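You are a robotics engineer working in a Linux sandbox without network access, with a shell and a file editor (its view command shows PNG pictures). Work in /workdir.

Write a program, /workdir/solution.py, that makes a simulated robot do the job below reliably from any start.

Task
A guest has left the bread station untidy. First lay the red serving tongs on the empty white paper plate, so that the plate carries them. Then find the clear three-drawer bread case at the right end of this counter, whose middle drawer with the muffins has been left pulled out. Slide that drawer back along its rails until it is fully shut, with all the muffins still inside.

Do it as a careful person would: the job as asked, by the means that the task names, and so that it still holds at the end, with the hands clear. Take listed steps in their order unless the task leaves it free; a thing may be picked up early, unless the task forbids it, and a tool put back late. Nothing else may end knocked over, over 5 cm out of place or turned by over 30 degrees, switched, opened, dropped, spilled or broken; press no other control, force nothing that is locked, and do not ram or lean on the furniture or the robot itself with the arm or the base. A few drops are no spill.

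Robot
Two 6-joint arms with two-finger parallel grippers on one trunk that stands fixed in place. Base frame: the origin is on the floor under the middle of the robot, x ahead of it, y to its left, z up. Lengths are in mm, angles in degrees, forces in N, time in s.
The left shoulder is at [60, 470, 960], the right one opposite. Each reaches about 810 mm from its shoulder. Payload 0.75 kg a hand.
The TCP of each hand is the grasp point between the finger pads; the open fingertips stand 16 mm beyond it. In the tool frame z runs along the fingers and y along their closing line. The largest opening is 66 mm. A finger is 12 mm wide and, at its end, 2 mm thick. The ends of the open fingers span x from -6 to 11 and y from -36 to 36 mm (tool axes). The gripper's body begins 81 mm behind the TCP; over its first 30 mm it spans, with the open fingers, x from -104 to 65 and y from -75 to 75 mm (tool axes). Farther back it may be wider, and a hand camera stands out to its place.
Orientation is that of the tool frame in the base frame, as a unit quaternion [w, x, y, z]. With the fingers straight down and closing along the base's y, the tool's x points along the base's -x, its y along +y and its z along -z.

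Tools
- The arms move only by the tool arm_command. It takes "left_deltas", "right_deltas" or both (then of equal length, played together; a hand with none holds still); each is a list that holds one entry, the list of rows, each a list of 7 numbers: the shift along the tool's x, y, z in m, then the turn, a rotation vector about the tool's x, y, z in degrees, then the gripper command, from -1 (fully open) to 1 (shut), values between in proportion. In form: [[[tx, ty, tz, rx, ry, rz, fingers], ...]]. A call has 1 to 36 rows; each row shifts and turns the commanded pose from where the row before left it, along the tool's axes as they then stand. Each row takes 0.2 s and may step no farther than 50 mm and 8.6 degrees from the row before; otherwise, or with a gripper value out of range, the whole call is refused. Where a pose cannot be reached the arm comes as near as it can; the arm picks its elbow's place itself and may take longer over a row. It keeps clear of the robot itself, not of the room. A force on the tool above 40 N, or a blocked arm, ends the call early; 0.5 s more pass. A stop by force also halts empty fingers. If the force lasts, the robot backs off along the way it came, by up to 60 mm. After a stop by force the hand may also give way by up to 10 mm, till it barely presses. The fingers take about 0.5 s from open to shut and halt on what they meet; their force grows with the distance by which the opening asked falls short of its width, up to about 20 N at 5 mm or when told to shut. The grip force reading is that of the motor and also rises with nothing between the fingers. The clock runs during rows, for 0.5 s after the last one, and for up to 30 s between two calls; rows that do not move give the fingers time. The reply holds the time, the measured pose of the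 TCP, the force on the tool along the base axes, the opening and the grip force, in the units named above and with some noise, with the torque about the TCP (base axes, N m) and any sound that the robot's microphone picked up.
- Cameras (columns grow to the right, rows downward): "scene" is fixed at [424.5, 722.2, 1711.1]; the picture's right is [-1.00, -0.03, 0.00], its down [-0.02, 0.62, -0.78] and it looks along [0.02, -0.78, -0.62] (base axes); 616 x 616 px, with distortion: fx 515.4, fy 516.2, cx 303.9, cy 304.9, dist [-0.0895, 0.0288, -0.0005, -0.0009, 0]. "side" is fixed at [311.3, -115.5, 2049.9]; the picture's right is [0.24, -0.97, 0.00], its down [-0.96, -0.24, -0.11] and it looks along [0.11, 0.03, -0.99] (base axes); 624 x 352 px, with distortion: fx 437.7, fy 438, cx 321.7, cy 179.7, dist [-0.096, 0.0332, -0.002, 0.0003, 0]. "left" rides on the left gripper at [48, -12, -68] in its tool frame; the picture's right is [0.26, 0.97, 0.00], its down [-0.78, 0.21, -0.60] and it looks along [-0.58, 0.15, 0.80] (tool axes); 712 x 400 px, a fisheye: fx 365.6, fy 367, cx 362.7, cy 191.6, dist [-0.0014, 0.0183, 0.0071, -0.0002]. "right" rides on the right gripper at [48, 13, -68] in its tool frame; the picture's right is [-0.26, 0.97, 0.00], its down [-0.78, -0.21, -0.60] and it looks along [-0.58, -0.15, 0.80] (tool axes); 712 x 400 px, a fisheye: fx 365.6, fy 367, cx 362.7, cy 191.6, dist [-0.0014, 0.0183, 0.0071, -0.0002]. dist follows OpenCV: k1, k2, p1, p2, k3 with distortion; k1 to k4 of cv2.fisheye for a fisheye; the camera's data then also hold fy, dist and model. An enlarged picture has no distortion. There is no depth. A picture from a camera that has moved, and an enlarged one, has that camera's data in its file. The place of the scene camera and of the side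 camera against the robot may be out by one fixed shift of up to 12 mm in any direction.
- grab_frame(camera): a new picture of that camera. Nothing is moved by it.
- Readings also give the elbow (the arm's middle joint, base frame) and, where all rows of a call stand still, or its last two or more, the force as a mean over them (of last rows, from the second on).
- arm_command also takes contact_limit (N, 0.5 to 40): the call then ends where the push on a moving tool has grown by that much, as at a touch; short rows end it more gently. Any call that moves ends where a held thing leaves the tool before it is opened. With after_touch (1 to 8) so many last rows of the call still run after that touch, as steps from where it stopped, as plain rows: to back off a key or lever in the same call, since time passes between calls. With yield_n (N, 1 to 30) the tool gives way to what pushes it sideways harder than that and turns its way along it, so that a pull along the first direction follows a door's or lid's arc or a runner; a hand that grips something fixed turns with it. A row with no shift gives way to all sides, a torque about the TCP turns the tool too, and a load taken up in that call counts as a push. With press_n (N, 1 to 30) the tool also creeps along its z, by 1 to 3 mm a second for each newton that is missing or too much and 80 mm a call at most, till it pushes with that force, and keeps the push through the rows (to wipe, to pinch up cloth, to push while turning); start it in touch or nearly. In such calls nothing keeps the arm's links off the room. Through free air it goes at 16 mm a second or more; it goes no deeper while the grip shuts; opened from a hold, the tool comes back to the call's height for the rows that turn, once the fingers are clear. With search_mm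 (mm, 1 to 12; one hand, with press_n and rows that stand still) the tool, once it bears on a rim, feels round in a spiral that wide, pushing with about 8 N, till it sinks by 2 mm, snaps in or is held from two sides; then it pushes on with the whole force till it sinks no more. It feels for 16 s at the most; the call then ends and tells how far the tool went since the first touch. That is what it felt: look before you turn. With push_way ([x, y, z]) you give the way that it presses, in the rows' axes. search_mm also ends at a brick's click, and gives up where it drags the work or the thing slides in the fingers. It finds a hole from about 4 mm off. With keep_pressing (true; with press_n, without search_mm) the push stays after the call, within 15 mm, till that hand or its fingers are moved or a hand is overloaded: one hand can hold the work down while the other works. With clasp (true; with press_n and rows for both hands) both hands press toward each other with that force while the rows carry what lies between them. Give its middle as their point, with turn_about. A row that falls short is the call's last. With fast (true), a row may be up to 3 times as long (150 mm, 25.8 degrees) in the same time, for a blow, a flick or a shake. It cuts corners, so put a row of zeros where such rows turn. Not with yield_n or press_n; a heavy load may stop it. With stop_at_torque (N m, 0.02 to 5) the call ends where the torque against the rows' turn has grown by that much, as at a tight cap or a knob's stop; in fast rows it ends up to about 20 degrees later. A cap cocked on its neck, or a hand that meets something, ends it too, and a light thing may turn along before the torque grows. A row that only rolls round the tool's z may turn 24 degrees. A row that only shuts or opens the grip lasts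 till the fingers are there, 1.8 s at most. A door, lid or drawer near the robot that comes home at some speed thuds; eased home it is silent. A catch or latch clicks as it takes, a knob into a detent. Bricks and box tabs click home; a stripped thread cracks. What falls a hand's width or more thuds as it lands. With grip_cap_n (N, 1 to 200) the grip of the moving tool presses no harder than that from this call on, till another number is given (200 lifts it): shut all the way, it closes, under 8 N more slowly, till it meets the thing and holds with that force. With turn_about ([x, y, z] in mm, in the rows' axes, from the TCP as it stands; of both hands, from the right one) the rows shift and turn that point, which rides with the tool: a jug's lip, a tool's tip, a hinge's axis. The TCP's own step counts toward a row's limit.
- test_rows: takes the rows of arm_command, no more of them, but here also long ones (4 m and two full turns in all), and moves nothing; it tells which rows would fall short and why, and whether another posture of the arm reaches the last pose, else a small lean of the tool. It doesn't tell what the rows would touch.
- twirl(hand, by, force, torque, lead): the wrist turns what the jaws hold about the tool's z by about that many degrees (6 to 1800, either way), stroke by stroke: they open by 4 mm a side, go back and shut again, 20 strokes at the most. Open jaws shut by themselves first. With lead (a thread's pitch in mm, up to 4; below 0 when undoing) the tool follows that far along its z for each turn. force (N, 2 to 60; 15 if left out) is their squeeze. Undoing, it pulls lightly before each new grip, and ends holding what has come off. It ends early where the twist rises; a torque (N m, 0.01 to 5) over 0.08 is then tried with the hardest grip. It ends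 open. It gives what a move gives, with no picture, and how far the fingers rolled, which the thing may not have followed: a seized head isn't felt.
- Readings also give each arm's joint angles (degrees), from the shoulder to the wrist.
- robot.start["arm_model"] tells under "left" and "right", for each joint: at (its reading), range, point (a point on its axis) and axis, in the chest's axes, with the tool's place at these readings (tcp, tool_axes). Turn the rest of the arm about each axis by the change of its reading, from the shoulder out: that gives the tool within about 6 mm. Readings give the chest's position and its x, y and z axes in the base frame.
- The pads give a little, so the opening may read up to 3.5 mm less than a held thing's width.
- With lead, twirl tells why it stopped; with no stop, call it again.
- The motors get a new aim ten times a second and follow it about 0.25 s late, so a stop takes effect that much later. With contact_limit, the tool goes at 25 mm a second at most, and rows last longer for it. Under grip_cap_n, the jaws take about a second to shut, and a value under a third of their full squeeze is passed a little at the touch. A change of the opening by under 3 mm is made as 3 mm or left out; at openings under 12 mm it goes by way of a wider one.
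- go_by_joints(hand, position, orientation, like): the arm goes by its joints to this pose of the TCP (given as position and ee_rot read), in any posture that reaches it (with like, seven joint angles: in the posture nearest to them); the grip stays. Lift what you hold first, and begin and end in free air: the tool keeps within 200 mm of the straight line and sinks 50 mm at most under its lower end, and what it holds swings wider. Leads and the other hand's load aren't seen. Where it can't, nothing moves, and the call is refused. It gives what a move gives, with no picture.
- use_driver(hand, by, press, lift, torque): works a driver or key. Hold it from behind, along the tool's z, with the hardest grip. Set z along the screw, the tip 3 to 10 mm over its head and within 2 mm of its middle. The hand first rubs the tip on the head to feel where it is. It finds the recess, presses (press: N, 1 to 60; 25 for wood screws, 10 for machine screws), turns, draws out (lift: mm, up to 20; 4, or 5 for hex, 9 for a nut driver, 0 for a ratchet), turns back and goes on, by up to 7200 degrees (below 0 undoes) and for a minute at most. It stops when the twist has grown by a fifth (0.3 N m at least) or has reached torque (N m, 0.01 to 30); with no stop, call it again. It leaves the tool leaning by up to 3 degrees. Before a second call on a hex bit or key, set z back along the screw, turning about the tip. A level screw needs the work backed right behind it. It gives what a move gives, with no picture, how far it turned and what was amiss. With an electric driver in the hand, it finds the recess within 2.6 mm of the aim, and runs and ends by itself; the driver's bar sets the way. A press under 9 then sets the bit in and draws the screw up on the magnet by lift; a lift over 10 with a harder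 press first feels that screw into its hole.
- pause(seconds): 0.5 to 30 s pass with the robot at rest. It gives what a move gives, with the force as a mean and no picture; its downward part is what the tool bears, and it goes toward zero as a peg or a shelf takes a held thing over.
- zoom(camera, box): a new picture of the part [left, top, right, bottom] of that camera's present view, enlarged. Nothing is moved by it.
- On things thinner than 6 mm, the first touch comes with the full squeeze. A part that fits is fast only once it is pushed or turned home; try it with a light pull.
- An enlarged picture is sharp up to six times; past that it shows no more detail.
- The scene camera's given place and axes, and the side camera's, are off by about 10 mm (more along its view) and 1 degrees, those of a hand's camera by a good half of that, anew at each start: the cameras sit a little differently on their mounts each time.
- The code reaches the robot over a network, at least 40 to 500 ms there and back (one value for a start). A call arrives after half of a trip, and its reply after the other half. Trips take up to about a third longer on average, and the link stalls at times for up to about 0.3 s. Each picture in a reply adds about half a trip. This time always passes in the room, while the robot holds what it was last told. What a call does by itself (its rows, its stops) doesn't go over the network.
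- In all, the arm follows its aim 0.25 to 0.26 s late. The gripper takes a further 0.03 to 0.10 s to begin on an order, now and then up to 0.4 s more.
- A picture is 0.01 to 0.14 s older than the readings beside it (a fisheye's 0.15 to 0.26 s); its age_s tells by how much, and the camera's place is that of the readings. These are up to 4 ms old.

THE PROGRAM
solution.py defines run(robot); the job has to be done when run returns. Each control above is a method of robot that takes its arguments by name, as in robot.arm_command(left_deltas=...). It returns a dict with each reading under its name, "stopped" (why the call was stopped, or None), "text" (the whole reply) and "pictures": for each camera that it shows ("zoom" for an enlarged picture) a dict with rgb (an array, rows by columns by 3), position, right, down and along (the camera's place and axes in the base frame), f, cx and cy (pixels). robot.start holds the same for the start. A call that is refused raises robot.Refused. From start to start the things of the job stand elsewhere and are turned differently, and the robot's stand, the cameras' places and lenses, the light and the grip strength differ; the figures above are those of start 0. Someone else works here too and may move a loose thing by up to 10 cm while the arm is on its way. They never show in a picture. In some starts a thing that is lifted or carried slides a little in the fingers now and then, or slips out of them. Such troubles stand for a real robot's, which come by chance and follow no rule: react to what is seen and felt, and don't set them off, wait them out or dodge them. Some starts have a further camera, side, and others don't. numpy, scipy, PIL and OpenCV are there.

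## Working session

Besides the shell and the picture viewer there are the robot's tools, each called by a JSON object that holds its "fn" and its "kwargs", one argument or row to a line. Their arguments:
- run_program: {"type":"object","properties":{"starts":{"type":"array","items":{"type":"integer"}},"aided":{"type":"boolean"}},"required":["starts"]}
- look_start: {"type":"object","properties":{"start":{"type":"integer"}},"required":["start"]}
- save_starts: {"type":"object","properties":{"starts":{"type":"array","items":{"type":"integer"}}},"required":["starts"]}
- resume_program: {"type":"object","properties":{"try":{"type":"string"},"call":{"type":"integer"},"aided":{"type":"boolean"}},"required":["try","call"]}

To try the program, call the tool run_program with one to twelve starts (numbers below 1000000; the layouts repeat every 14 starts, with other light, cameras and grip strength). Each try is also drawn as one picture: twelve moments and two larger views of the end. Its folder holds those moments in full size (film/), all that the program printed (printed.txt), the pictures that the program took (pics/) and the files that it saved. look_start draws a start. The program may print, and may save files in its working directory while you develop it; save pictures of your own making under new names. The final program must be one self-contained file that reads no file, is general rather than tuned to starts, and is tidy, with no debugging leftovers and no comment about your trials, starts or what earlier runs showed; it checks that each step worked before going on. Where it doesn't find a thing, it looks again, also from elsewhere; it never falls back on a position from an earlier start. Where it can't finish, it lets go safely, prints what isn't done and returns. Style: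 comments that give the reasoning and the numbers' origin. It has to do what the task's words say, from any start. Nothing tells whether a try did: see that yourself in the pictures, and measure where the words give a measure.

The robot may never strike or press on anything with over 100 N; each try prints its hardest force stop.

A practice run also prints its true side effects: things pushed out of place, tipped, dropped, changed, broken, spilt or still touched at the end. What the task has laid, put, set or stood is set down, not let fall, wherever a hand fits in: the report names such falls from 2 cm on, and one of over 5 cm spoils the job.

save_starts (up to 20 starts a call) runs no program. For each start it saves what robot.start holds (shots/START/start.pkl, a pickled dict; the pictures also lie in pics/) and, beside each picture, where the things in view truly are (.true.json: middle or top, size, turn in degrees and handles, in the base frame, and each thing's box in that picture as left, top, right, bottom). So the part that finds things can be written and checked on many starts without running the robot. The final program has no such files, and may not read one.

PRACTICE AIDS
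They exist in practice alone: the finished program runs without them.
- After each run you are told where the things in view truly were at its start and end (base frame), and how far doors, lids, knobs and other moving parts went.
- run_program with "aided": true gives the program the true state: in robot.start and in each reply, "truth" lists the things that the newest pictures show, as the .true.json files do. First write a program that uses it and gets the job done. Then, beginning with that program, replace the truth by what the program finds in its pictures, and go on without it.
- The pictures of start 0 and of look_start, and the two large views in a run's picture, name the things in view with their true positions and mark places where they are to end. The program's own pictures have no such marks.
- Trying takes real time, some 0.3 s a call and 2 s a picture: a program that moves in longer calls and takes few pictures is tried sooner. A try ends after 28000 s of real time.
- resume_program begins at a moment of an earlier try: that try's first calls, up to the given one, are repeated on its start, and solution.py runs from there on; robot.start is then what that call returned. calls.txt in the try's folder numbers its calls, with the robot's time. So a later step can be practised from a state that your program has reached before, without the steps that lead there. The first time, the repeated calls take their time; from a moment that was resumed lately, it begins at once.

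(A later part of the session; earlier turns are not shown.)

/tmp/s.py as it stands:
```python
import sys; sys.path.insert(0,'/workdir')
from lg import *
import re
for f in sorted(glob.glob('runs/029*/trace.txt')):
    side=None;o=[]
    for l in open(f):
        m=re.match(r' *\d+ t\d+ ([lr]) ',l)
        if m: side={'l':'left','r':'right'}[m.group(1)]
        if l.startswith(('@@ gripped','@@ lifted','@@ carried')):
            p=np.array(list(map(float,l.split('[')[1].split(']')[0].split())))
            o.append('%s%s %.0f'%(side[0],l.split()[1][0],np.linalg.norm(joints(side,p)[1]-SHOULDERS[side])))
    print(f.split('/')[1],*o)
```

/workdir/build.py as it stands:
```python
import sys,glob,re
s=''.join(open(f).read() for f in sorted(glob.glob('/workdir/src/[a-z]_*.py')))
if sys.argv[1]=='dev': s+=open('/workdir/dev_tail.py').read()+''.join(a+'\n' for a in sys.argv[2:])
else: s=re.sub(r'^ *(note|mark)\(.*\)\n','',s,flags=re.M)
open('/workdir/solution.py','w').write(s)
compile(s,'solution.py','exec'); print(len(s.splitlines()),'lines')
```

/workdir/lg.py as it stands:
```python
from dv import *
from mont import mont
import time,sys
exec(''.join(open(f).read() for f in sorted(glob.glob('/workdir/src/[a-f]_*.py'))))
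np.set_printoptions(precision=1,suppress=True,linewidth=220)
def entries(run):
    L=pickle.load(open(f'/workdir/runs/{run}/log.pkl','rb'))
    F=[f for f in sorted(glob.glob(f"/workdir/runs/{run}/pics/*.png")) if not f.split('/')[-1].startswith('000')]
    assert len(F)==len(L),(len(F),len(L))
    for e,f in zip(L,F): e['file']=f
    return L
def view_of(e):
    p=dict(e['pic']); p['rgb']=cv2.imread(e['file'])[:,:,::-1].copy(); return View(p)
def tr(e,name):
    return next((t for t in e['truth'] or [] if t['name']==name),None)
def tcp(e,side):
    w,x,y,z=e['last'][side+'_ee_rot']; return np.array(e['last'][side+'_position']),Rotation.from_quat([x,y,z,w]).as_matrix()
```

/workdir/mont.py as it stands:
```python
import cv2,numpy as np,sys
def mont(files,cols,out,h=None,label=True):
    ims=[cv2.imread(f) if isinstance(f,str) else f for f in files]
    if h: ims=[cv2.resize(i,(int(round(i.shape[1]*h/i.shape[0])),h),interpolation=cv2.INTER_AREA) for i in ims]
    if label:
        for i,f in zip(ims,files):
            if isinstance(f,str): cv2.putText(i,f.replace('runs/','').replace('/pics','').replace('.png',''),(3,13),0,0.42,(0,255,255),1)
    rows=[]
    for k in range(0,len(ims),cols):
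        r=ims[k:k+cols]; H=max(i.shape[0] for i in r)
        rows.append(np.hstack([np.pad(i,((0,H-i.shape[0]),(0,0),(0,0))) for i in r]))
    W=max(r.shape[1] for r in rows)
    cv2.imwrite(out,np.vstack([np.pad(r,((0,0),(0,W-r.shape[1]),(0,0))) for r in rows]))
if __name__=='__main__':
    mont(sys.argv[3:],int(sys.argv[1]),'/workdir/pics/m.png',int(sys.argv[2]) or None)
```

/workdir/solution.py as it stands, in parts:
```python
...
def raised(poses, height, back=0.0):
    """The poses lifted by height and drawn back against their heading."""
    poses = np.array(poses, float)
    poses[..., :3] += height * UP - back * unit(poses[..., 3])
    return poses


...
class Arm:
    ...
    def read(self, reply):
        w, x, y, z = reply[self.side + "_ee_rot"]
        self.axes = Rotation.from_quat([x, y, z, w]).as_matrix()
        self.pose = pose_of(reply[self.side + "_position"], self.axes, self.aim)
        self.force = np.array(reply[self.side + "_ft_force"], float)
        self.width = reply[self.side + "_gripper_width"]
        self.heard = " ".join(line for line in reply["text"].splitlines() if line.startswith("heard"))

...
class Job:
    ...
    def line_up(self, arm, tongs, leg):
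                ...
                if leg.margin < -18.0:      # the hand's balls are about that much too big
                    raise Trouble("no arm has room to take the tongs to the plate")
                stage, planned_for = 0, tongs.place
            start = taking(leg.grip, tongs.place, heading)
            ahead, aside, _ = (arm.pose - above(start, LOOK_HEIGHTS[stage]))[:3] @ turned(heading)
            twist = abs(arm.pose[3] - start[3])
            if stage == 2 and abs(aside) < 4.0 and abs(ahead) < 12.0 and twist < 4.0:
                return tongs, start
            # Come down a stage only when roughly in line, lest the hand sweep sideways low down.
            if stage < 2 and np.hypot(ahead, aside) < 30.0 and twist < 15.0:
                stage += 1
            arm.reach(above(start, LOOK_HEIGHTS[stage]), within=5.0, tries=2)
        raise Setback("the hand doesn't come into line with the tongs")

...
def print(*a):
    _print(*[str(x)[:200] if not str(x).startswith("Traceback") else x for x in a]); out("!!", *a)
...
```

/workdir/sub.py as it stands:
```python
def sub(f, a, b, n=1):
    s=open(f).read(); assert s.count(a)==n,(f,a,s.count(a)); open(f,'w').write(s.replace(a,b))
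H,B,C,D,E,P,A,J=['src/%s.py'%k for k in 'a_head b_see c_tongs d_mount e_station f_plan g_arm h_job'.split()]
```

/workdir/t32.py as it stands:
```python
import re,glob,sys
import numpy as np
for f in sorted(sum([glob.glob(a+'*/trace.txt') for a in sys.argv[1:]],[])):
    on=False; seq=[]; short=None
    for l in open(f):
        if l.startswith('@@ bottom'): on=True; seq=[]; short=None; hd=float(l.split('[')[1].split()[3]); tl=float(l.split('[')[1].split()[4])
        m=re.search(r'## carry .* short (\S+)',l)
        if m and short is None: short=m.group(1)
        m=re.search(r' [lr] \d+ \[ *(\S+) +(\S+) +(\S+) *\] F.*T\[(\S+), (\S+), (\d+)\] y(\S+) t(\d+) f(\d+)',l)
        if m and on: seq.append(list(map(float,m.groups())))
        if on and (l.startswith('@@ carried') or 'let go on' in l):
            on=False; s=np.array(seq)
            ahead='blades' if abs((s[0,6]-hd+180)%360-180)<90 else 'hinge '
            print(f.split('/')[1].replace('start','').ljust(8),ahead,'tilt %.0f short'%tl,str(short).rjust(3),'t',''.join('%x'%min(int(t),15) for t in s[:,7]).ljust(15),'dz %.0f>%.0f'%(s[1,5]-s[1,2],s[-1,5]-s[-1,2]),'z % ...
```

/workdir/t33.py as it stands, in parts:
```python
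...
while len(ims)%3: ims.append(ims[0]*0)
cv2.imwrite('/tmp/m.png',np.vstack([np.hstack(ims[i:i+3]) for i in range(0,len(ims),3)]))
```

{"fn": "run_program", "kwargs": {
  "starts": [1001,1015,1029,1043,1024,1038],
  "aided": true
}}

```text
start 1001: the program ran to its end; ended at 238 s after 114 calls; force stops 0; side effects: none; picture: runs/029_start1001/film.png
truly, at the start (base frame, mm): roll tongs middle [512.0, -4.0, 880.0], turned 174.0 degrees; paper plate middle [492.0, -200.0, 873.0], turned -95.0 degrees; muffin drawer middle [553.0, -556.0, 1096.0], slid to 150.0 (shut 0.0, open 230.0); muffin middle [508.0, -506.0, 1104.0], turned 172.0 degrees; muffin middle [515.0, -415.0, 1104.0], turned 129.0 degrees; muffin middle [501.0, -597.0, 1104.0], turned 8.0 degrees; muffin middle [493.0, -691.0, 1104.0], turned -17.0 degrees; muffin middle [595.0, -515.0, 1104.0], turned 68.0 degrees; muffin middle [603.0, -422.0, 1104.0], turned 43.0 degrees; muffin middle [589.0, -605.0, 1104.0], turned 82.0 degrees; muffin middle [580.0, -698.0, 1104.0], turned -119.0 degrees; muffin middle [685.0, -520.0, 1104.0], turned 92.0 degrees; bagel middle [661.0, -566.0, 1273.0]; bagel middle [674.0, -445.0, 1273.0]; muffin middle [691.0, -429.0, 1104.0], turned 156.0 degrees; muffin middle [676.0, -613.0, 1104.0], turned 92.0 degrees
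truly, at the end (base frame, mm): roll tongs middle [471.0, -236.0, 893.0], turned -159.0 degrees; paper plate middle [491.0, -201.0, 873.0], turned -95.0 degrees; muffin drawer middle [702.0, -568.0, 1096.0], slid to -0.0 (shut 0.0, open 230.0)
truly, parts that move: muffin drawer slides from 0 (shut) to 230 (open) mm: 150 at the start, -0 to 150 on the way, -0 at the end; bagel toaster browning dial turns from 0 (shut) to 250 (open) degrees: 100 at the start, 100 to 100 on the way, 100 at the end; bagel toaster cancel button slides from 0 (shut) to 2 (open) mm: -0 at the start, -0 to -0 on the way, -0 at the end; bagel toaster lever slides from 0 (shut) to 76 (open) mm: -0 at the start, -0 to -0 on the way, -0 at the end; bread toaster browning dial turns from 0 (shut) to 250 (open) degrees: 100 at the start, 100 to 100 on the way, 100 at the end; bread toaster lever slides from 0 (shut) to 76 (open) mm: -0 at the start, -0 to -0 on the way, -0 at the end; bread cupboard door turns from 0 (shut) to 100 (open) degrees: 0 at the start, 0 to 0 on the way, 0 at the end; bread toaster cancel button slides from 0 (shut) to 2 (open) mm: -0 at the start, -0 to -0 on the way, -0 at the end
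Done: the tongs lie on the plate and the drawer is shut.
cpu 23

start 1015: the program ran to its end; ended at 208 s after 114 calls; force stops 0; side effects: none; picture: runs/029_start1015/film.png
truly, at the start (base frame, mm): roll tongs middle [512.0, -4.0, 880.0], turned 174.0 degrees; paper plate middle [492.0, -200.0, 873.0], turned -95.0 degrees; muffin drawer middle [553.0, -556.0, 1096.0], slid to 150.0 (shut 0.0, open 230.0); muffin middle [508.0, -506.0, 1104.0], turned 172.0 degrees; muffin middle [515.0, -415.0, 1104.0], turned 129.0 degrees; muffin middle [501.0, -597.0, 1104.0], turned 8.0 degrees; muffin middle [493.0, -691.0, 1104.0], turned -17.0 degrees; muffin middle [595.0, -515.0, 1104.0], turned 68.0 degrees; muffin middle [603.0, -422.0, 1104.0], turned 43.0 degrees; muffin middle [589.0, -605.0, 1104.0], turned 82.0 degrees; muffin middle [580.0, -698.0, 1104.0], turned -119.0 degrees; muffin middle [685.0, -520.0, 1104.0], turned 92.0 degrees; bagel middle [661.0, -566.0, 1273.0]; bagel middle [674.0, -445.0, 1273.0]; muffin middle [691.0, -429.0, 1104.0], turned 156.0 degrees; muffin middle [676.0, -613.0, 1104.0], turned 92.0 degrees
truly, at the end (base frame, mm): roll tongs middle [468.0, -230.0, 893.0], turned -159.0 degrees; paper plate middle [492.0, -199.0, 873.0], turned -95.0 degrees; muffin drawer middle [702.0, -568.0, 1096.0], slid to -0.0 (shut 0.0, open 230.0)
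truly, parts that move: muffin drawer slides from 0 (shut) to 230 (open) mm: 150 at the start, -0 to 150 on the way, -0 at the end; bagel toaster browning dial turns from 0 (shut) to 250 (open) degrees: 100 at the start, 100 to 100 on the way, 100 at the end; bagel toaster cancel button slides from 0 (shut) to 2 (open) mm: -0 at the start, -0 to -0 on the way, -0 at the end; bagel toaster lever slides from 0 (shut) to 76 (open) mm: -0 at the start, -0 to -0 on the way, -0 at the end; bread toaster browning dial turns from 0 (shut) to 250 (open) degrees: 100 at the start, 100 to 100 on the way, 100 at the end; bread toaster cancel button slides from 0 (shut) to 2 (open) mm: -0 at the start, -0 to -0 on the way, -0 at the end; bread toaster lever slides from 0 (shut) to 76 (open) mm: -0 at the start, -0 to -0 on the way, -0 at the end; bread cupboard door turns from 0 (shut) to 100 (open) degrees: 0 at the start, 0 to 0 on the way, 0 at the end
Done: the tongs lie on the plate and the drawer is shut.
cpu 22

start 1029: the program ran to its end; ended at 194 s after 112 calls; force stops 0; side effects: none; picture: runs/029_start1029/film.png
truly, at the start (base frame, mm): roll tongs middle [512.0, -4.0, 880.0], turned 174.0 degrees; paper plate middle [492.0, -200.0, 873.0], turned -95.0 degrees; muffin drawer middle [553.0, -556.0, 1096.0], slid to 150.0 (shut 0.0, open 230.0); muffin middle [508.0, -506.0, 1104.0], turned 172.0 degrees; muffin middle [515.0, -415.0, 1104.0], turned 129.0 degrees; muffin middle [501.0, -597.0, 1104.0], turned 8.0 degrees; muffin middle [493.0, -691.0, 1104.0], turned -17.0 degrees; muffin middle [595.0, -515.0, 1104.0], turned 68.0 degrees; muffin middle [603.0, -422.0, 1104.0], turned 43.0 degrees; muffin middle [589.0, -605.0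, 1104.0], turned 82.0 degrees; muffin middle [580.0, -698.0, 1104.0], turned -119.0 degrees; muffin middle [685.0, -520.0, 1104.0], turned 92.0 degrees; bagel middle [661.0, -566.0, 1273.0]; bagel middle [674.0, -445.0, 1273.0]; muffin middle [691.0, -429.0, 1104.0], turned 156.0 degrees; muffin middle [676.0, -613.0, 1104.0], turned 92.0 degrees
truly, at the end (base frame, mm): roll tongs middle [473.0, -225.0, 895.0], turned -159.0 degrees; paper plate middle [478.0, -200.0, 873.0], turned -94.0 degrees; muffin drawer middle [702.0, -568.0, 1096.0], slid to -0.0 (shut 0.0, open 230.0)
truly, parts that move: muffin drawer slides from 0 (shut) to 230 (open) mm: 150 at the start, -0 to 150 on the way, -0 at the end; bagel toaster browning dial turns from 0 (shut) to 250 (open) degrees: 100 at the start, 100 to 100 on the way, 100 at the end; bagel toaster lever slides from 0 (shut) to 76 (open) mm: -0 at the start, -0 to -0 on the way, -0 at the end; bread toaster browning dial turns from 0 (shut) to 250 (open) degrees: 100 at the start, 100 to 100 on the way, 100 at the end; bagel toaster cancel button slides from 0 (shut) to 2 (open) mm: -0 at the start, -0 to -0 on the way, -0 at the end; bread toaster cancel button slides from 0 (shut) to 2 (open) mm: -0 at the start, -0 to -0 on the way, -0 at the end; bread toaster lever slides from 0 (shut) to 76 (open) mm: -0 at the start, -0 to -0 on the way, -0 at the end; bread cupboard door turns from 0 (shut) to 100 (open) degrees: 0 at the start, 0 to 0 on the way, 0 at the end
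Done: the tongs lie on the plate and the drawer is shut.
cpu 21

start 1043: the program ran to its end; ended at 174 s after 101 calls; force stops 0; side effects: none; picture: runs/029_start1043/film.png
truly, at the start (base frame, mm): roll tongs middle [512.0, -4.0, 880.0], turned 174.0 degrees; paper plate middle [492.0, -200.0, 873.0], turned -95.0 degrees; muffin drawer middle [553.0, -556.0, 1096.0], slid to 150.0 (shut 0.0, open 230.0); muffin middle [508.0, -506.0, 1104.0], turned 172.0 degrees; muffin middle [515.0, -415.0, 1104.0], turned 129.0 degrees; muffin middle [501.0, -597.0, 1104.0], turned 8.0 degrees; muffin middle [493.0, -691.0, 1104.0], turned -17.0 degrees; muffin middle [595.0, -515.0, 1104.0], turned 68.0 degrees; muffin middle [603.0, -422.0, 1104.0], turned 43.0 degrees; muffin middle [589.0, -605.0, 1104.0], turned 82.0 degrees; muffin middle [580.0, -698.0, 1104.0], turned -119.0 degrees; muffin middle [685.0, -520.0, 1104.0], turned 92.0 degrees; bagel middle [661.0, -566.0, 1273.0]; bagel middle [674.0, -445.0, 1273.0]; muffin middle [691.0, -429.0, 1104.0], turned 156.0 degrees; muffin middle [676.0, -613.0, 1104.0], turned 92.0 degrees
truly, at the end (base frame, mm): roll tongs middle [481.0, -223.0, 897.0], turned -159.0 degrees; paper plate middle [492.0, -201.0, 873.0], turned -93.0 degrees; muffin drawer middle [702.0, -568.0, 1096.0], slid to -0.0 (shut 0.0, open 230.0)
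truly, parts that move: muffin drawer slides from 0 (shut) to 230 (open) mm: 150 at the start, -0 to 150 on the way, -0 at the end; bagel toaster browning dial turns from 0 (shut) to 250 (open) degrees: 100 at the start, 100 to 100 on the way, 100 at the end; bagel toaster lever slides from 0 (shut) to 76 (open) mm: -0 at the start, -0 to -0 on the way, -0 at the end; bread toaster browning dial turns from 0 (shut) to 250 (open) degrees: 100 at the start, 100 to 100 on the way, 100 at the end; bagel toaster cancel button slides from 0 (shut) to 2 (open) mm: -0 at the start, -0 to -0 on the way, -0 at the end; bread toaster lever slides from 0 (shut) to 76 (open) mm: -0 at the start, -0 to -0 on the way, -0 at the end; bread cupboard door turns from 0 (shut) to 100 (open) degrees: 0 at the start, 0 to 0 on the way, 0 at the end; bread toaster cancel button slides from 0 (shut) to 2 (open) mm: -0 at the start, -0 to -0 on the way, -0 at the end
Done: the tongs lie on the plate and the drawer is shut.
cpu 26

start 1024: the program ran to its end; ended at 177 s after 99 calls; force stops 0; side effects: none; picture: runs/029_start1024/film.png
truly, at the start (base frame, mm): roll tongs middle [591.0, 187.0, 880.0], turned 174.0 degrees; paper plate middle [564.0, 3.0, 873.0], turned -91.0 degrees; muffin drawer middle [648.0, -348.0, 1096.0], slid to 150.0 (shut 0.0, open 230.0); muffin middle [597.0, -487.0, 1104.0], turned -13.0 degrees; muffin middle [600.0, -393.0, 1104.0], turned 11.0 degrees; muffin middle [600.0, -301.0, 1104.0], turned 176.0 degrees; muffin middle [685.0, -488.0, 1104.0], turned -116.0 degrees; muffin middle [687.0, -395.0, 1104.0], turned 85.0 degrees; muffin middle [601.0, -210.0, 1104.0], turned 133.0 degrees; muffin middle [688.0, -304.0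, 1104.0], turned 72.0 degrees
truly, at the end (base frame, mm): roll tongs middle [544.0, 3.0, 894.0], turned 121.0 degrees; paper plate middle [572.0, 10.0, 873.0], turned -98.0 degrees; muffin drawer middle [798.0, -351.0, 1096.0], slid to -0.0 (shut 0.0, open 230.0)
truly, parts that move: muffin drawer slides from 0 (shut) to 230 (open) mm: 150 at the start, -0 to 150 on the way, -0 at the end; bagel toaster cancel button slides from 0 (shut) to 2 (open) mm: -0 at the start, -0 to -0 on the way, -0 at the end; bagel toaster browning dial turns from 0 (shut) to 250 (open) degrees: 100 at the start, 100 to 100 on the way, 100 at the end; bagel toaster lever slides from 0 (shut) to 76 (open) mm: -0 at the start, -0 to -0 on the way, -0 at the end; bread toaster browning dial turns from 0 (shut) to 250 (open) degrees: 100 at the start, 100 to 100 on the way, 100 at the end; bread toaster cancel button slides from 0 (shut) to 2 (open) mm: -0 at the start, -0 to -0 on the way, -0 at the end; bread cupboard door turns from 0 (shut) to 100 (open) degrees: 0 at the start, 0 to 0 on the way, 0 at the end; bread toaster lever slides from 0 (shut) to 76 (open) mm: -0 at the start, -0 to -0 on the way, -0 at the end
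Done: the tongs lie on the plate and the drawer is shut.
cpu 14

start 1038: the program ran to its end; ended at 172 s after 103 calls; force stops 0; side effects: none; picture: runs/029_start1038/film.png
truly, at the start (base frame, mm): roll tongs middle [591.0, 187.0, 880.0], turned 174.0 degrees; paper plate middle [564.0, 3.0, 873.0], turned -91.0 degrees; muffin drawer middle [648.0, -348.0, 1096.0], slid to 150.0 (shut 0.0, open 230.0); muffin middle [597.0, -487.0, 1104.0], turned -13.0 degrees; muffin middle [600.0, -393.0, 1104.0], turned 11.0 degrees; muffin middle [600.0, -301.0, 1104.0], turned 176.0 degrees; muffin middle [685.0, -488.0, 1104.0], turned -116.0 degrees; muffin middle [687.0, -395.0, 1104.0], turned 85.0 degrees; muffin middle [601.0, -210.0, 1104.0], turned 133.0 degrees; muffin middle [688.0, -304.0, 1104.0], turned 72.0 degrees
truly, at the end (base frame, mm): roll tongs middle [543.0, 11.0, 897.0], turned 121.0 degrees; paper plate middle [566.0, 4.0, 873.0], turned -92.0 degrees; muffin drawer middle [798.0, -351.0, 1096.0], slid to -0.0 (shut 0.0, open 230.0)
truly, parts that move: muffin drawer slides from 0 (shut) to 230 (open) mm: 150 at the start, -0 to 150 on the way, -0 at the end; bagel toaster browning dial turns from 0 (shut) to 250 (open) degrees: 100 at the start, 100 to 100 on the way, 100 at the end; bagel toaster cancel button slides from 0 (shut) to 2 (open) mm: -0 at the start, -0 to -0 on the way, -0 at the end; bagel toaster lever slides from 0 (shut) to 76 (open) mm: -0 at the start, -0 to -0 on the way, -0 at the end; bread toaster browning dial turns from 0 (shut) to 250 (open) degrees: 100 at the start, 100 to 100 on the way, 100 at the end; bread toaster cancel button slides from 0 (shut) to 2 (open) mm: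 -0 at the start, -0 to -0 on the way, -0 at the end; bread toaster lever slides from 0 (shut) to 76 (open) mm: -0 at the start, -0 to -0 on the way, -0 at the end; bread cupboard door turns from 0 (shut) to 100 (open) degrees: 0 at the start, 0 to 0 on the way, 0 at the end
Done: the tongs lie on the plate and the drawer is shut.
cpu 14
```

```bash
cd /workdir && for d in runs/029*; do echo == $d; awk '/@@ gripped/,/@@ lifted/' $d/trace.txt | cut -c1-150; grep stopped $d/trace.txt | cut -c1-150; done; sed -i "s/028/029/" /tmp/s.py; python3 /tmp/s.py; python3 t32.py runs/029
```

```text
== runs/029_start1001
@@ gripped pose [511.7  11.2 883.8  11.6  36.   -1.1] lead [-2.   3.1  3.6 -0.1  0.4  0.7] w 11.3
 35 t93 r 12 [499.5  -1.1 931.6] F [15. 20. -3.] w 11.2 T[529, 15, 927] y-176 t3 f909 
 36 t95 r 4 [497.6  -2.5 945.6] F [19. 25. -1.] w 11.2 T[528, 13, 942] y-177 t2 f922 
@@ lifted pose [497.6  -2.5 945.6  11.   37.    0.1] lead [-2.1  0.9 30.4 -1.5  2.1  3.1] w 11.2
== runs/029_start1015
@@ gripped pose [506.4  13.4 886.6  12.   36.4  -0.6] lead [-1.5  3.3  1.   0.4  0.   0.3] w 10.8
 33 t70 r 12 [494.4   1.8 935.3] F [17. 22. -3.] w 10.8 T[533, 20, 928] y-175 t3 f911 
 34 t71 r 4 [493.   -0.3 946.1] F [18. 26. -1.] w 10.8 T[531, 18, 939] y-175 t2 f921 
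@@ lifted pose [493.   -0.3 946.1  12.   36.9  -0.1] lead [-0.2  2.5 31.8 -1.6  2.2  3.1] w 10.8
== runs/029_start1024
@@ gripped pose [580.3 191.6 892.9  -9.5  36.1   0.6] lead [-1.2 -0.  -2.   0.  -0.4 -0.3] w 10.5
 23 t49 l 12 [576.4 193.  941.6] F [  1.   0. -11.] w 10.5 T[623, 211, 928] y166 t0 f912 
 24 t51 l 4 [579.8 190.9 952.3] F [  1.  -1. -10.] w 10.5 T[627, 209, 939] y166 t1 f920 
@@ lifted pose [579.8 190.9 952.3  -9.6  36.8   0. ] lead [ 3.1 -0.7 31.9  1.4  3.2 -2.1] w 10.5
== runs/029_start1029
@@ gripped pose [518.4  10.8 882.8  12.   36.2  -1.1] lead [-1.7  1.7  2.5 -0.2  0.1  0.8] w 11.2
 34 t67 r 13 [503.9  -3.9 932.6] F [20. 25. -2.] w 11.1 T[526, 11, 938] y-175 t20 f867 
 35 t68 r 4 [502.7  -5.6 943.2] F [15. 21. -4.] w 11.1 T[525, 9, 949] y-175 t21 f876 
@@ lifted pose [502.7  -5.6 943.2  11.7  36.9  -0.1] lead [-1.7  1.2 29.8 -1.3  2.3  2.8] w 11.1
== runs/029_start1038
@@ gripped pose [579.3 189.6 894.6  -8.6  35.9   0.4] lead [-0.5  0.6 -0.1  0.1  0.1 -0.3] w 10.7
 22 t46 l 12 [576.2 192.1 941.9] F [  0.  -1. -10.] w 10.7 T[624, 211, 927] y167 t1 f911 
 23 t47 l 4 [580.7 189.3 954.2] F [  1.   1. -11.] w 10.7 T[629, 208, 940] y167 t1 f920 
@@ lifted pose [580.7 189.3 954.2  -8.4  37.    0.3] lead [ 1.  -1.5 33.1  1.1  3.1 -2.4] w 10.7
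== runs/029_start1043
@@ gripped pose [512.2  11.6 882.6  11.8  36.1  -1.3] lead [-0.4  1.7  2.  -0.3  0.1  0.7] w 11.1
 23 t56 r 12 [500.2  -1.8 931.1] F [18. 25. -3.] w 11.1 T[532, 15, 928] y-176 t3 f909 
 24 t57 r 4 [497.8  -2.8 940.9] F [12. 15. -6.] w 11.1 T[530, 14, 938] y-176 t2 f919 
@@ lifted pose [497.8  -2.8 940.9  11.5  36.6  -0.2] lead [-0.6  1.2 33.2 -1.7  2.3  3.2] w 11.1
029_start1001 rg 577 rl 566 rc 393
029_start1015 rg 573 rl 565 rc 386
029_start1024 lg 490 ll 502 lc 578
029_start1029 rg 579 rl 566 rc 417
029_start1038 lg 492 ll 505 lc 572
029_start1043 rg 577 rl 566 rc 403
029_1001 hinge  tilt 36 short  15 t 332222222       dz -5>-6 z 927..944 foot last5 923
029_1015 hinge  tilt 37 short  16 t 332222222       dz -7>-9 z 928..944 foot last5 922
029_1024 hinge  tilt 36 short  31 t 1013356544      dz -14>-12 z 928..964 foot last5 917
029_1029 hinge  tilt 36 short  15 t 3fffffff        dz 5>2 z 938..981 foot last5 904
029_1038 hinge  tilt 36 short  32 t 1113346444      dz -15>-14 z 927..960 foot last5 918
029_1043 hinge  tilt 36 short  15 t 33222222        dz -3>-5 z 928..945 foot last5 921
```

```bash
cd /workdir && awk '/## plan/,/prepush/' runs/029_start1029/trace.txt | cut -c1-160
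```

```text
## plan [right plate=1 cost 3.52 margin -3 short 17 start [522.  16. 880.  12.  37.] end [ 483. -195.  899.   20.]] [right plate=1 cost 3.52 margin -3 short 17 
 12 t39 r 10 [479.3   8.5 951.2] F [-17. -23.  -2.] w 66.0  
 13 pic right 
## hand 1 0.99 0.51 [540.   12.4 875.7] 173.38 [ 2.8 -1.1  0. ] (0.84 [ 8.4  6.  -8.2])
 14 t42 r 7 [523.9  16.1 917.5] F [-22. -29.  -4.] w 66.0  
 15 pic right 
## hand 2 1.00 0.49 [523.6  11.9 881. ] 173.84 [-3.5 -0.2 -0. ] (0.84 [ 8.4  6.  -8.2])
 16 t44 r 5 [508.9  12.7 914.4] F [22. 31.  0.] w 66.0  
 17 t45 r 3 [506.7  15.5 925.3] F [21. 29. -1.] w 66.0  
 18 pic right 
## hand 2 0.99 0.49 [537.1  11.1 877.4] 173.59 [-1.2 -0.3 -0. ] (0.84 [ 8.4  6.  -8.2])
 19 t47 r 4 [517.8  14.4 942.3] F [-21. -26.  -4.] w 66.0  
 20 t48 r 4 [519.8  12.3 922.3] F [-21. -27.  -3.] w 66.0  
 21 pic right 
## hand 2 1.00 0.41 [523.1  11.9 881.4] 173.73 [-2.7 -0.2 -0. ] (0.84 [ 8.4  6.  -8.2])
 22 t51 r 5 [509.2  12.3 915.7] F [22. 29.  1.] w 66.0  
 23 t52 r 3 [506.5  15.  925.6] F [21. 31.  0.] w 66.0  
 24 pic right 
## hand 2 0.99 0.51 [536.4  11.1 877.4] 173.63 [-1.6 -0.4 -0. ] (0.84 [ 8.4  6.  -8.2])
 25 t54 r 4 [517.7  13.  939.8] F [-19. -24.  -5.] w 66.0  
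 26 t55 r 4 [519.2  13.7 925.2] F [-11. -13.   0.] w 66.0  
 27 pic right 
## hand 2 0.99 0.52 [533.3  11.6 878.9] 173.74 [-1.7 -0.5 -0. ] (0.84 [ 8.4  6.  -8.2])
 28 t57 r 6 [519.5  11.5 900.7] F [6. 9. 5.] w 66.0  
 29 t58 r 2 [518.7  11.5 894.6] F [-13. -18.   1.] w 66.0  
 30 t60 r 2 [518.6  10.7 890.8] F [ -7. -10.   2.] w 66.0  
 31 t61 r 2 [517.4   9.8 886.7] F [-16. -22.  -0.] w 66.0  
 32 t62 r 2 [517.7  10.1 884.1] F [-5. -7.  4.] w 66.0  
@@ bottom pose [517.7  10.1 884.1  11.7  36.1  -0.8] lead [-1.   2.4  1.2  0.   0.2  0.5] w 66.0
 33 t64 r 4 [518.4  10.8 882.8] F [10. 14.  7.] w 11.2 T[544, 27, 880] y-175 t3 f863 
@@ gripped pose [518.4  10.8 882.8  12.   36.2  -1.1] lead [-1.7  1.7  2.5 -0.2  0.1  0.8] w 11.2
 34 t67 r 13 [503.9  -3.9 932.6] F [20. 25. -2.] w 11.1 T[526, 11, 938] y-175 t20 f867 
 35 t68 r 4 [502.7  -5.6 943.2] F [15. 21. -4.] w 11.1 T[525, 9, 949] y-175 t21 f876 
@@ lifted pose [502.7  -5.6 943.2  11.7  36.9  -0.1] lead [-1.7  1.2 29.8 -1.3  2.3  2.8] w 11.1
 36 pic right 
## held (1.00 18.92) (0.00 18.46) (1.00 20.20)
 37 pic scene 
## best 0.65 0.87 [ 496. -196.] 0.0
## tie scene (0.97 0.95 0.83 [-4.5 -2.5 -0.4]) [24.9 27.1  0. ]
## carry [right plate=1 cost 1.28 margin 13 short 15 start [503.  -6. 884.  12.  37.] end [ 478. -203.  899.   20.]]
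 38 pic right 
## held (1.00 19.76) (0.00 18.08) (1.00 21.91)
 39 t72 r 6 [496.6 -39.4 972. ] F [18. 24.  1.] w 11.1 T[519, -24, 977] y-174 t20 f904 
 40 pic right 
## held (1.00 19.22) (0.00 18.57) (1.00 20.49)
 41 t74 r 5 [492.8 -74.9 973.3] F [15. 21.  0.] w 11.1 T[514, -59, 978] y-172 t20 f905 
 42 pic right 
## held (0.99 20.76) (0.00 19.69) (0.99 21.13)
 43 t76 r 6 [ 491.  -116.6  976.1] F [14. 16. -1.] w 11.1 T[512, -100, 980] y-170 t20 f908 
 44 pic right 
## held (1.00 20.34) (0.00 20.14) (1.00 21.92)
 45 t78 r 6 [ 483.5 -160.2  977.5] F [15. 15. -2.] w 11.1 T[503, -142, 981] y-169 t20 f909 
 46 pic right 
## held (0.99 20.83) (0.00 16.67) (0.99 21.18)
 47 t81 r 6 [ 476.  -201.9  976.7] F [15. 13. -0.] w 11.1 T[495, -183, 979] y-167 t20 f908 
@@ carried pose [ 476.  -201.9  976.7   19.6   37.     0.6] lead [-0.3 -2.8 16.  -0.5  2.1  1.2] w 11.1
 48 pic right T[495, -184, 979] y-167 t20 f908
## held (1.00 20.30) (0.00 20.09) (1.00 21.78)
 49 pic scene 
## best 0.65 0.81 [ 496. -190.] 0.0
## tie scene (0.97 0.95 1.66 [ 2.8 -2.4  0.1]) [20.4 24.6  0. ]
## carry [right plate=1 cost 1.10 margin 16 short 15 start [ 476. -202.  918.   20.   37.] end [ 485. -197.  899.   20.]]
 50 t85 r 13 [ 475.5 -204.4  934.8] F [2. 2. 7.] w 11.1 T[494, -185, 938] y-167 t22 f862 P[491, -199, 885] 
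 51 t86 r 2 [ 474.8 -204.8  929.7] F [0. 1. 4.] w 11.1 T[493, -186, 933] y-167 t21 f858 P[488, -198, 892] 
 52 t88 r 2 [ 474.4 -204.9  927. ] F [-4. -2.  2.] w 11.1 T[493, -186, 930] y-166 t21 f856 P[486, -198, 895] 
 53 t89 r 2 [ 474.1 -205.3  922.9] F [-2. -0.  5.] w 11.1 T[493, -186, 926] y-167 t19 f856 P[486, -198, 897] 
 54 t90 r 2 [ 474.  -205.6  918.9] F [-6. -2.  6.] w 11.1 T[493, -186, 921] y-166 t17 f858 P[485, -198, 896] 
 55 t91 r 2 [ 474.3 -205.9  914.9] F [-7. -4.  4.] w 11.1 T[494, -186, 916] y-166 t13 f863 P[485, -199, 892] 
 56 t92 r 2 [ 473.9 -205.9  911. ] F [-6. -5.  4.] w 11.1 T[494, -186, 911] y-166 t10 f867 P[484, -199, 888] 
 57 t93 r 2 [ 473.9 -206.1  908.3] F [-4. -4.  4.] w 11.1 T[495, -186, 908] y-166 t8 f870 P[483, -199, 885] 
 58 t94 r 2 [ 473.  -206.8  902. ] F [-12.  -7.   1.] w 11.1 T[494, -186, 900] y-166 t3 f877 P[481, -200, 879] 
 59 t95 r 2 [ 473.6 -208.   898.7] F [-3. -2.  6.] w 11.0 T[495, -187, 896] y-167 t2 f880 P[481, -202, 875] 
 60 t96 r 2 [ 473.3 -207.9  896.7] F [-7. -7.  4.] w 11.0 T[495, -188, 893] y-167 t2 f875 P[480, -202, 873] 
 61 t97 r 2 [ 473.5 -207.9  896.4] F [-8. -6. 10.] w 11.0 T[496, -187, 893] y-167 t2 f875 
 62 t98 r 2 [ 473.4 -207.8  896.5] F [-9. -7.  3.] w 11.0 T[496, -188, 893] y-167 t2 f875 
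@@ down pose [ 473.4 -207.8  896.5   19.9   35.    -0.2] lead [-0.7  0.9 -2.9  0.2 -0.1  0.5] w 11.0
 63 t100 r 4 [ 473.1 -207.7  896.2] F [-2.  0.  5.] w 24.1 T[496, -192, 893] y-164 t2 f875 P[480, -201, 873] 
 64 t102 r 4 [ 473.6 -208.   895.8] F [-1. -2.  6.] w 36.9 T[497, -197, 893] y-161 t2 f875 P[478, -199, 873] 
 65 t104 r 4 [ 473.1 -207.5  895.6] F [-2. -3.  3.] w 65.8 T[498, -200, 894] y-159 t2 f876 P[478, -200, 873] 
@@ opened pose [ 473.1 -207.5  895.6   19.6   34.9    0.2] lead [-0.4  0.6 -2.   0.5 -0.   0. ] w 65.8
 66 t106 r 10 [ 464.8 -212.5  937.2] F [ -1.  -1. -11.] w 65.8  
 67 t110 r 16 [ 268.6 -316.8 1157.6] F [ -8.  -7. -13.] w 65.8  
 68 t114 r 17 [  61.8 -151.3 1154.7] F [  0. -12. -10.] w 65.8  
 69 pic scene 
## best 0.65 0.89 [ 482. -196.] 0.0
## tongs 0.98 1.00 [ 485.8 -218.1  880.1] -159.65 off 8.74
 70 t122 r 26 [ 301.9 -468.1 1156.6] F [8. 0. 7.] w 65.8  
 71 t125 r 10 [ 362.2 -528.3 1141.8] F [ 8. -5.  8.] w 65.8  
 72 t127 r 4 [ 362.3 -528.6 1142.1] F [ 8. -5.  6.] w 0.0  
 73 t129 r 7 [ 367.6 -525.3 1156.5] F [-10.   1.  -8.] w 0.0  
 74 t131 r 6 [ 378.6 -527.  1158. ] F [ -9.   2. -10.] w 0.0  
@@ prepush pose [ 378.6 -527.  1158.    -4.2   68.2   -1.6] lead [ 3.2 -2.1  2.8  0.4  0.3 -0.4] w 0.0
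```

```bash
cd /workdir && cat > t35.py <<'E'
from lg import *
ims=[]
for run in ('029_start1029','029_start1043','029_start1001'):
    L=[e for e in entries(run) if e['cam']=='right']
    k=next(i for i,e in enumerate(L) if e['last']['right_gripper_width']<20)
    for e in (L[k-1],L[k],L[-1]):
        im=cv2.imread(e['file']); cv2.putText(im,run+' '+str(e['n']),(5,20),0,.6,(0,255,0),2); ims.append(cv2.resize(im,None,fx=.7,fy=.7))
cv2.imwrite('/tmp/m.png',np.vstack([np.hstack(ims[i:i+3]) for i in range(0,len(ims),3)]))
E
python3 t35.py
```

```text
(no output)
```

View /tmp/m.png

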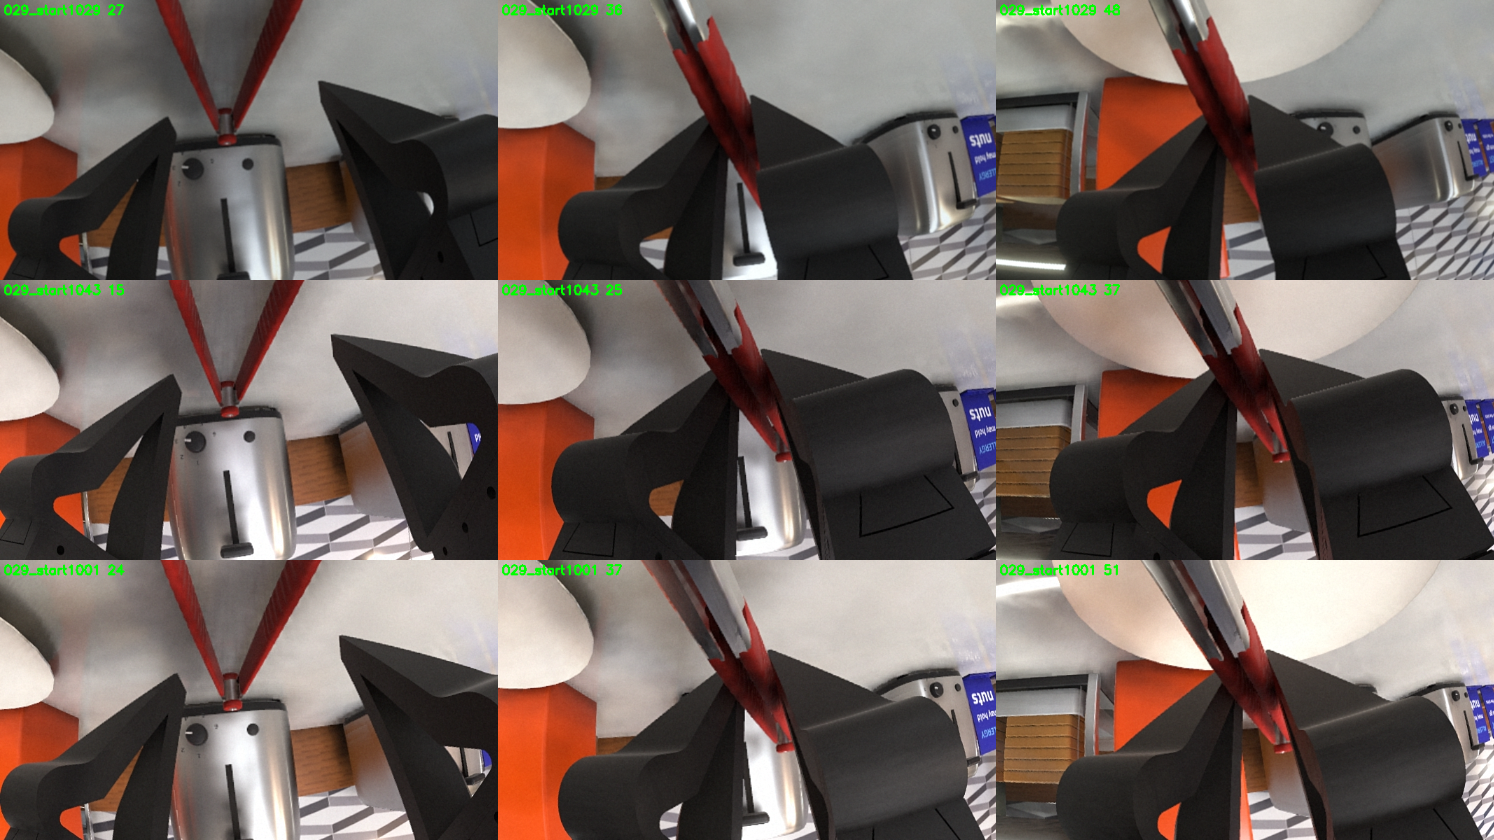

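```bash
cd /workdir && cat > /tmp/e4.py <<'E'
import sys; sys.path.insert(0,'/workdir')
from sub import *
sub(J,'''            # Come down a stage only when roughly in line, lest the hand sweep sideways low down.
            if stage < 2 and np.hypot(ahead, aside) < 30.0 and twist < 15.0:
                stage += 1
''','''            if stage == 2:
                # Turning back, the hand goes up to twice as far as it reads: ask for half the way.
                start = raised(start, 0.0, -0.5 * ahead)
            elif np.hypot(ahead, aside) < 30.0 and twist < 15.0:
                stage += 1      # only when roughly in line, lest the hand sweep sideways low down
''')
E
python3 /tmp/e4.py && python3 build.py final && awk 'length>120' solution.py; grep -nE "note\(|mark\(|truth|pickle|open\(" solution.py; python3 - <<'E'
import ast,re
s=open('/workdir/solution.py').read(); t=ast.parse(s)
names=[n.name for n in ast.walk(t) if isinstance(n,(ast.FunctionDef,ast.ClassDef))]+[x.id for n in t.body if isinstance(n,ast.Assign) for x in ast.walk(n.targets[0]) if isinstance(x,ast.Name)]
print([n for n in names if len(re.findall(r'\b'+n+r'\b',s))<2])
E
```

```text
1264 lines
[]
```

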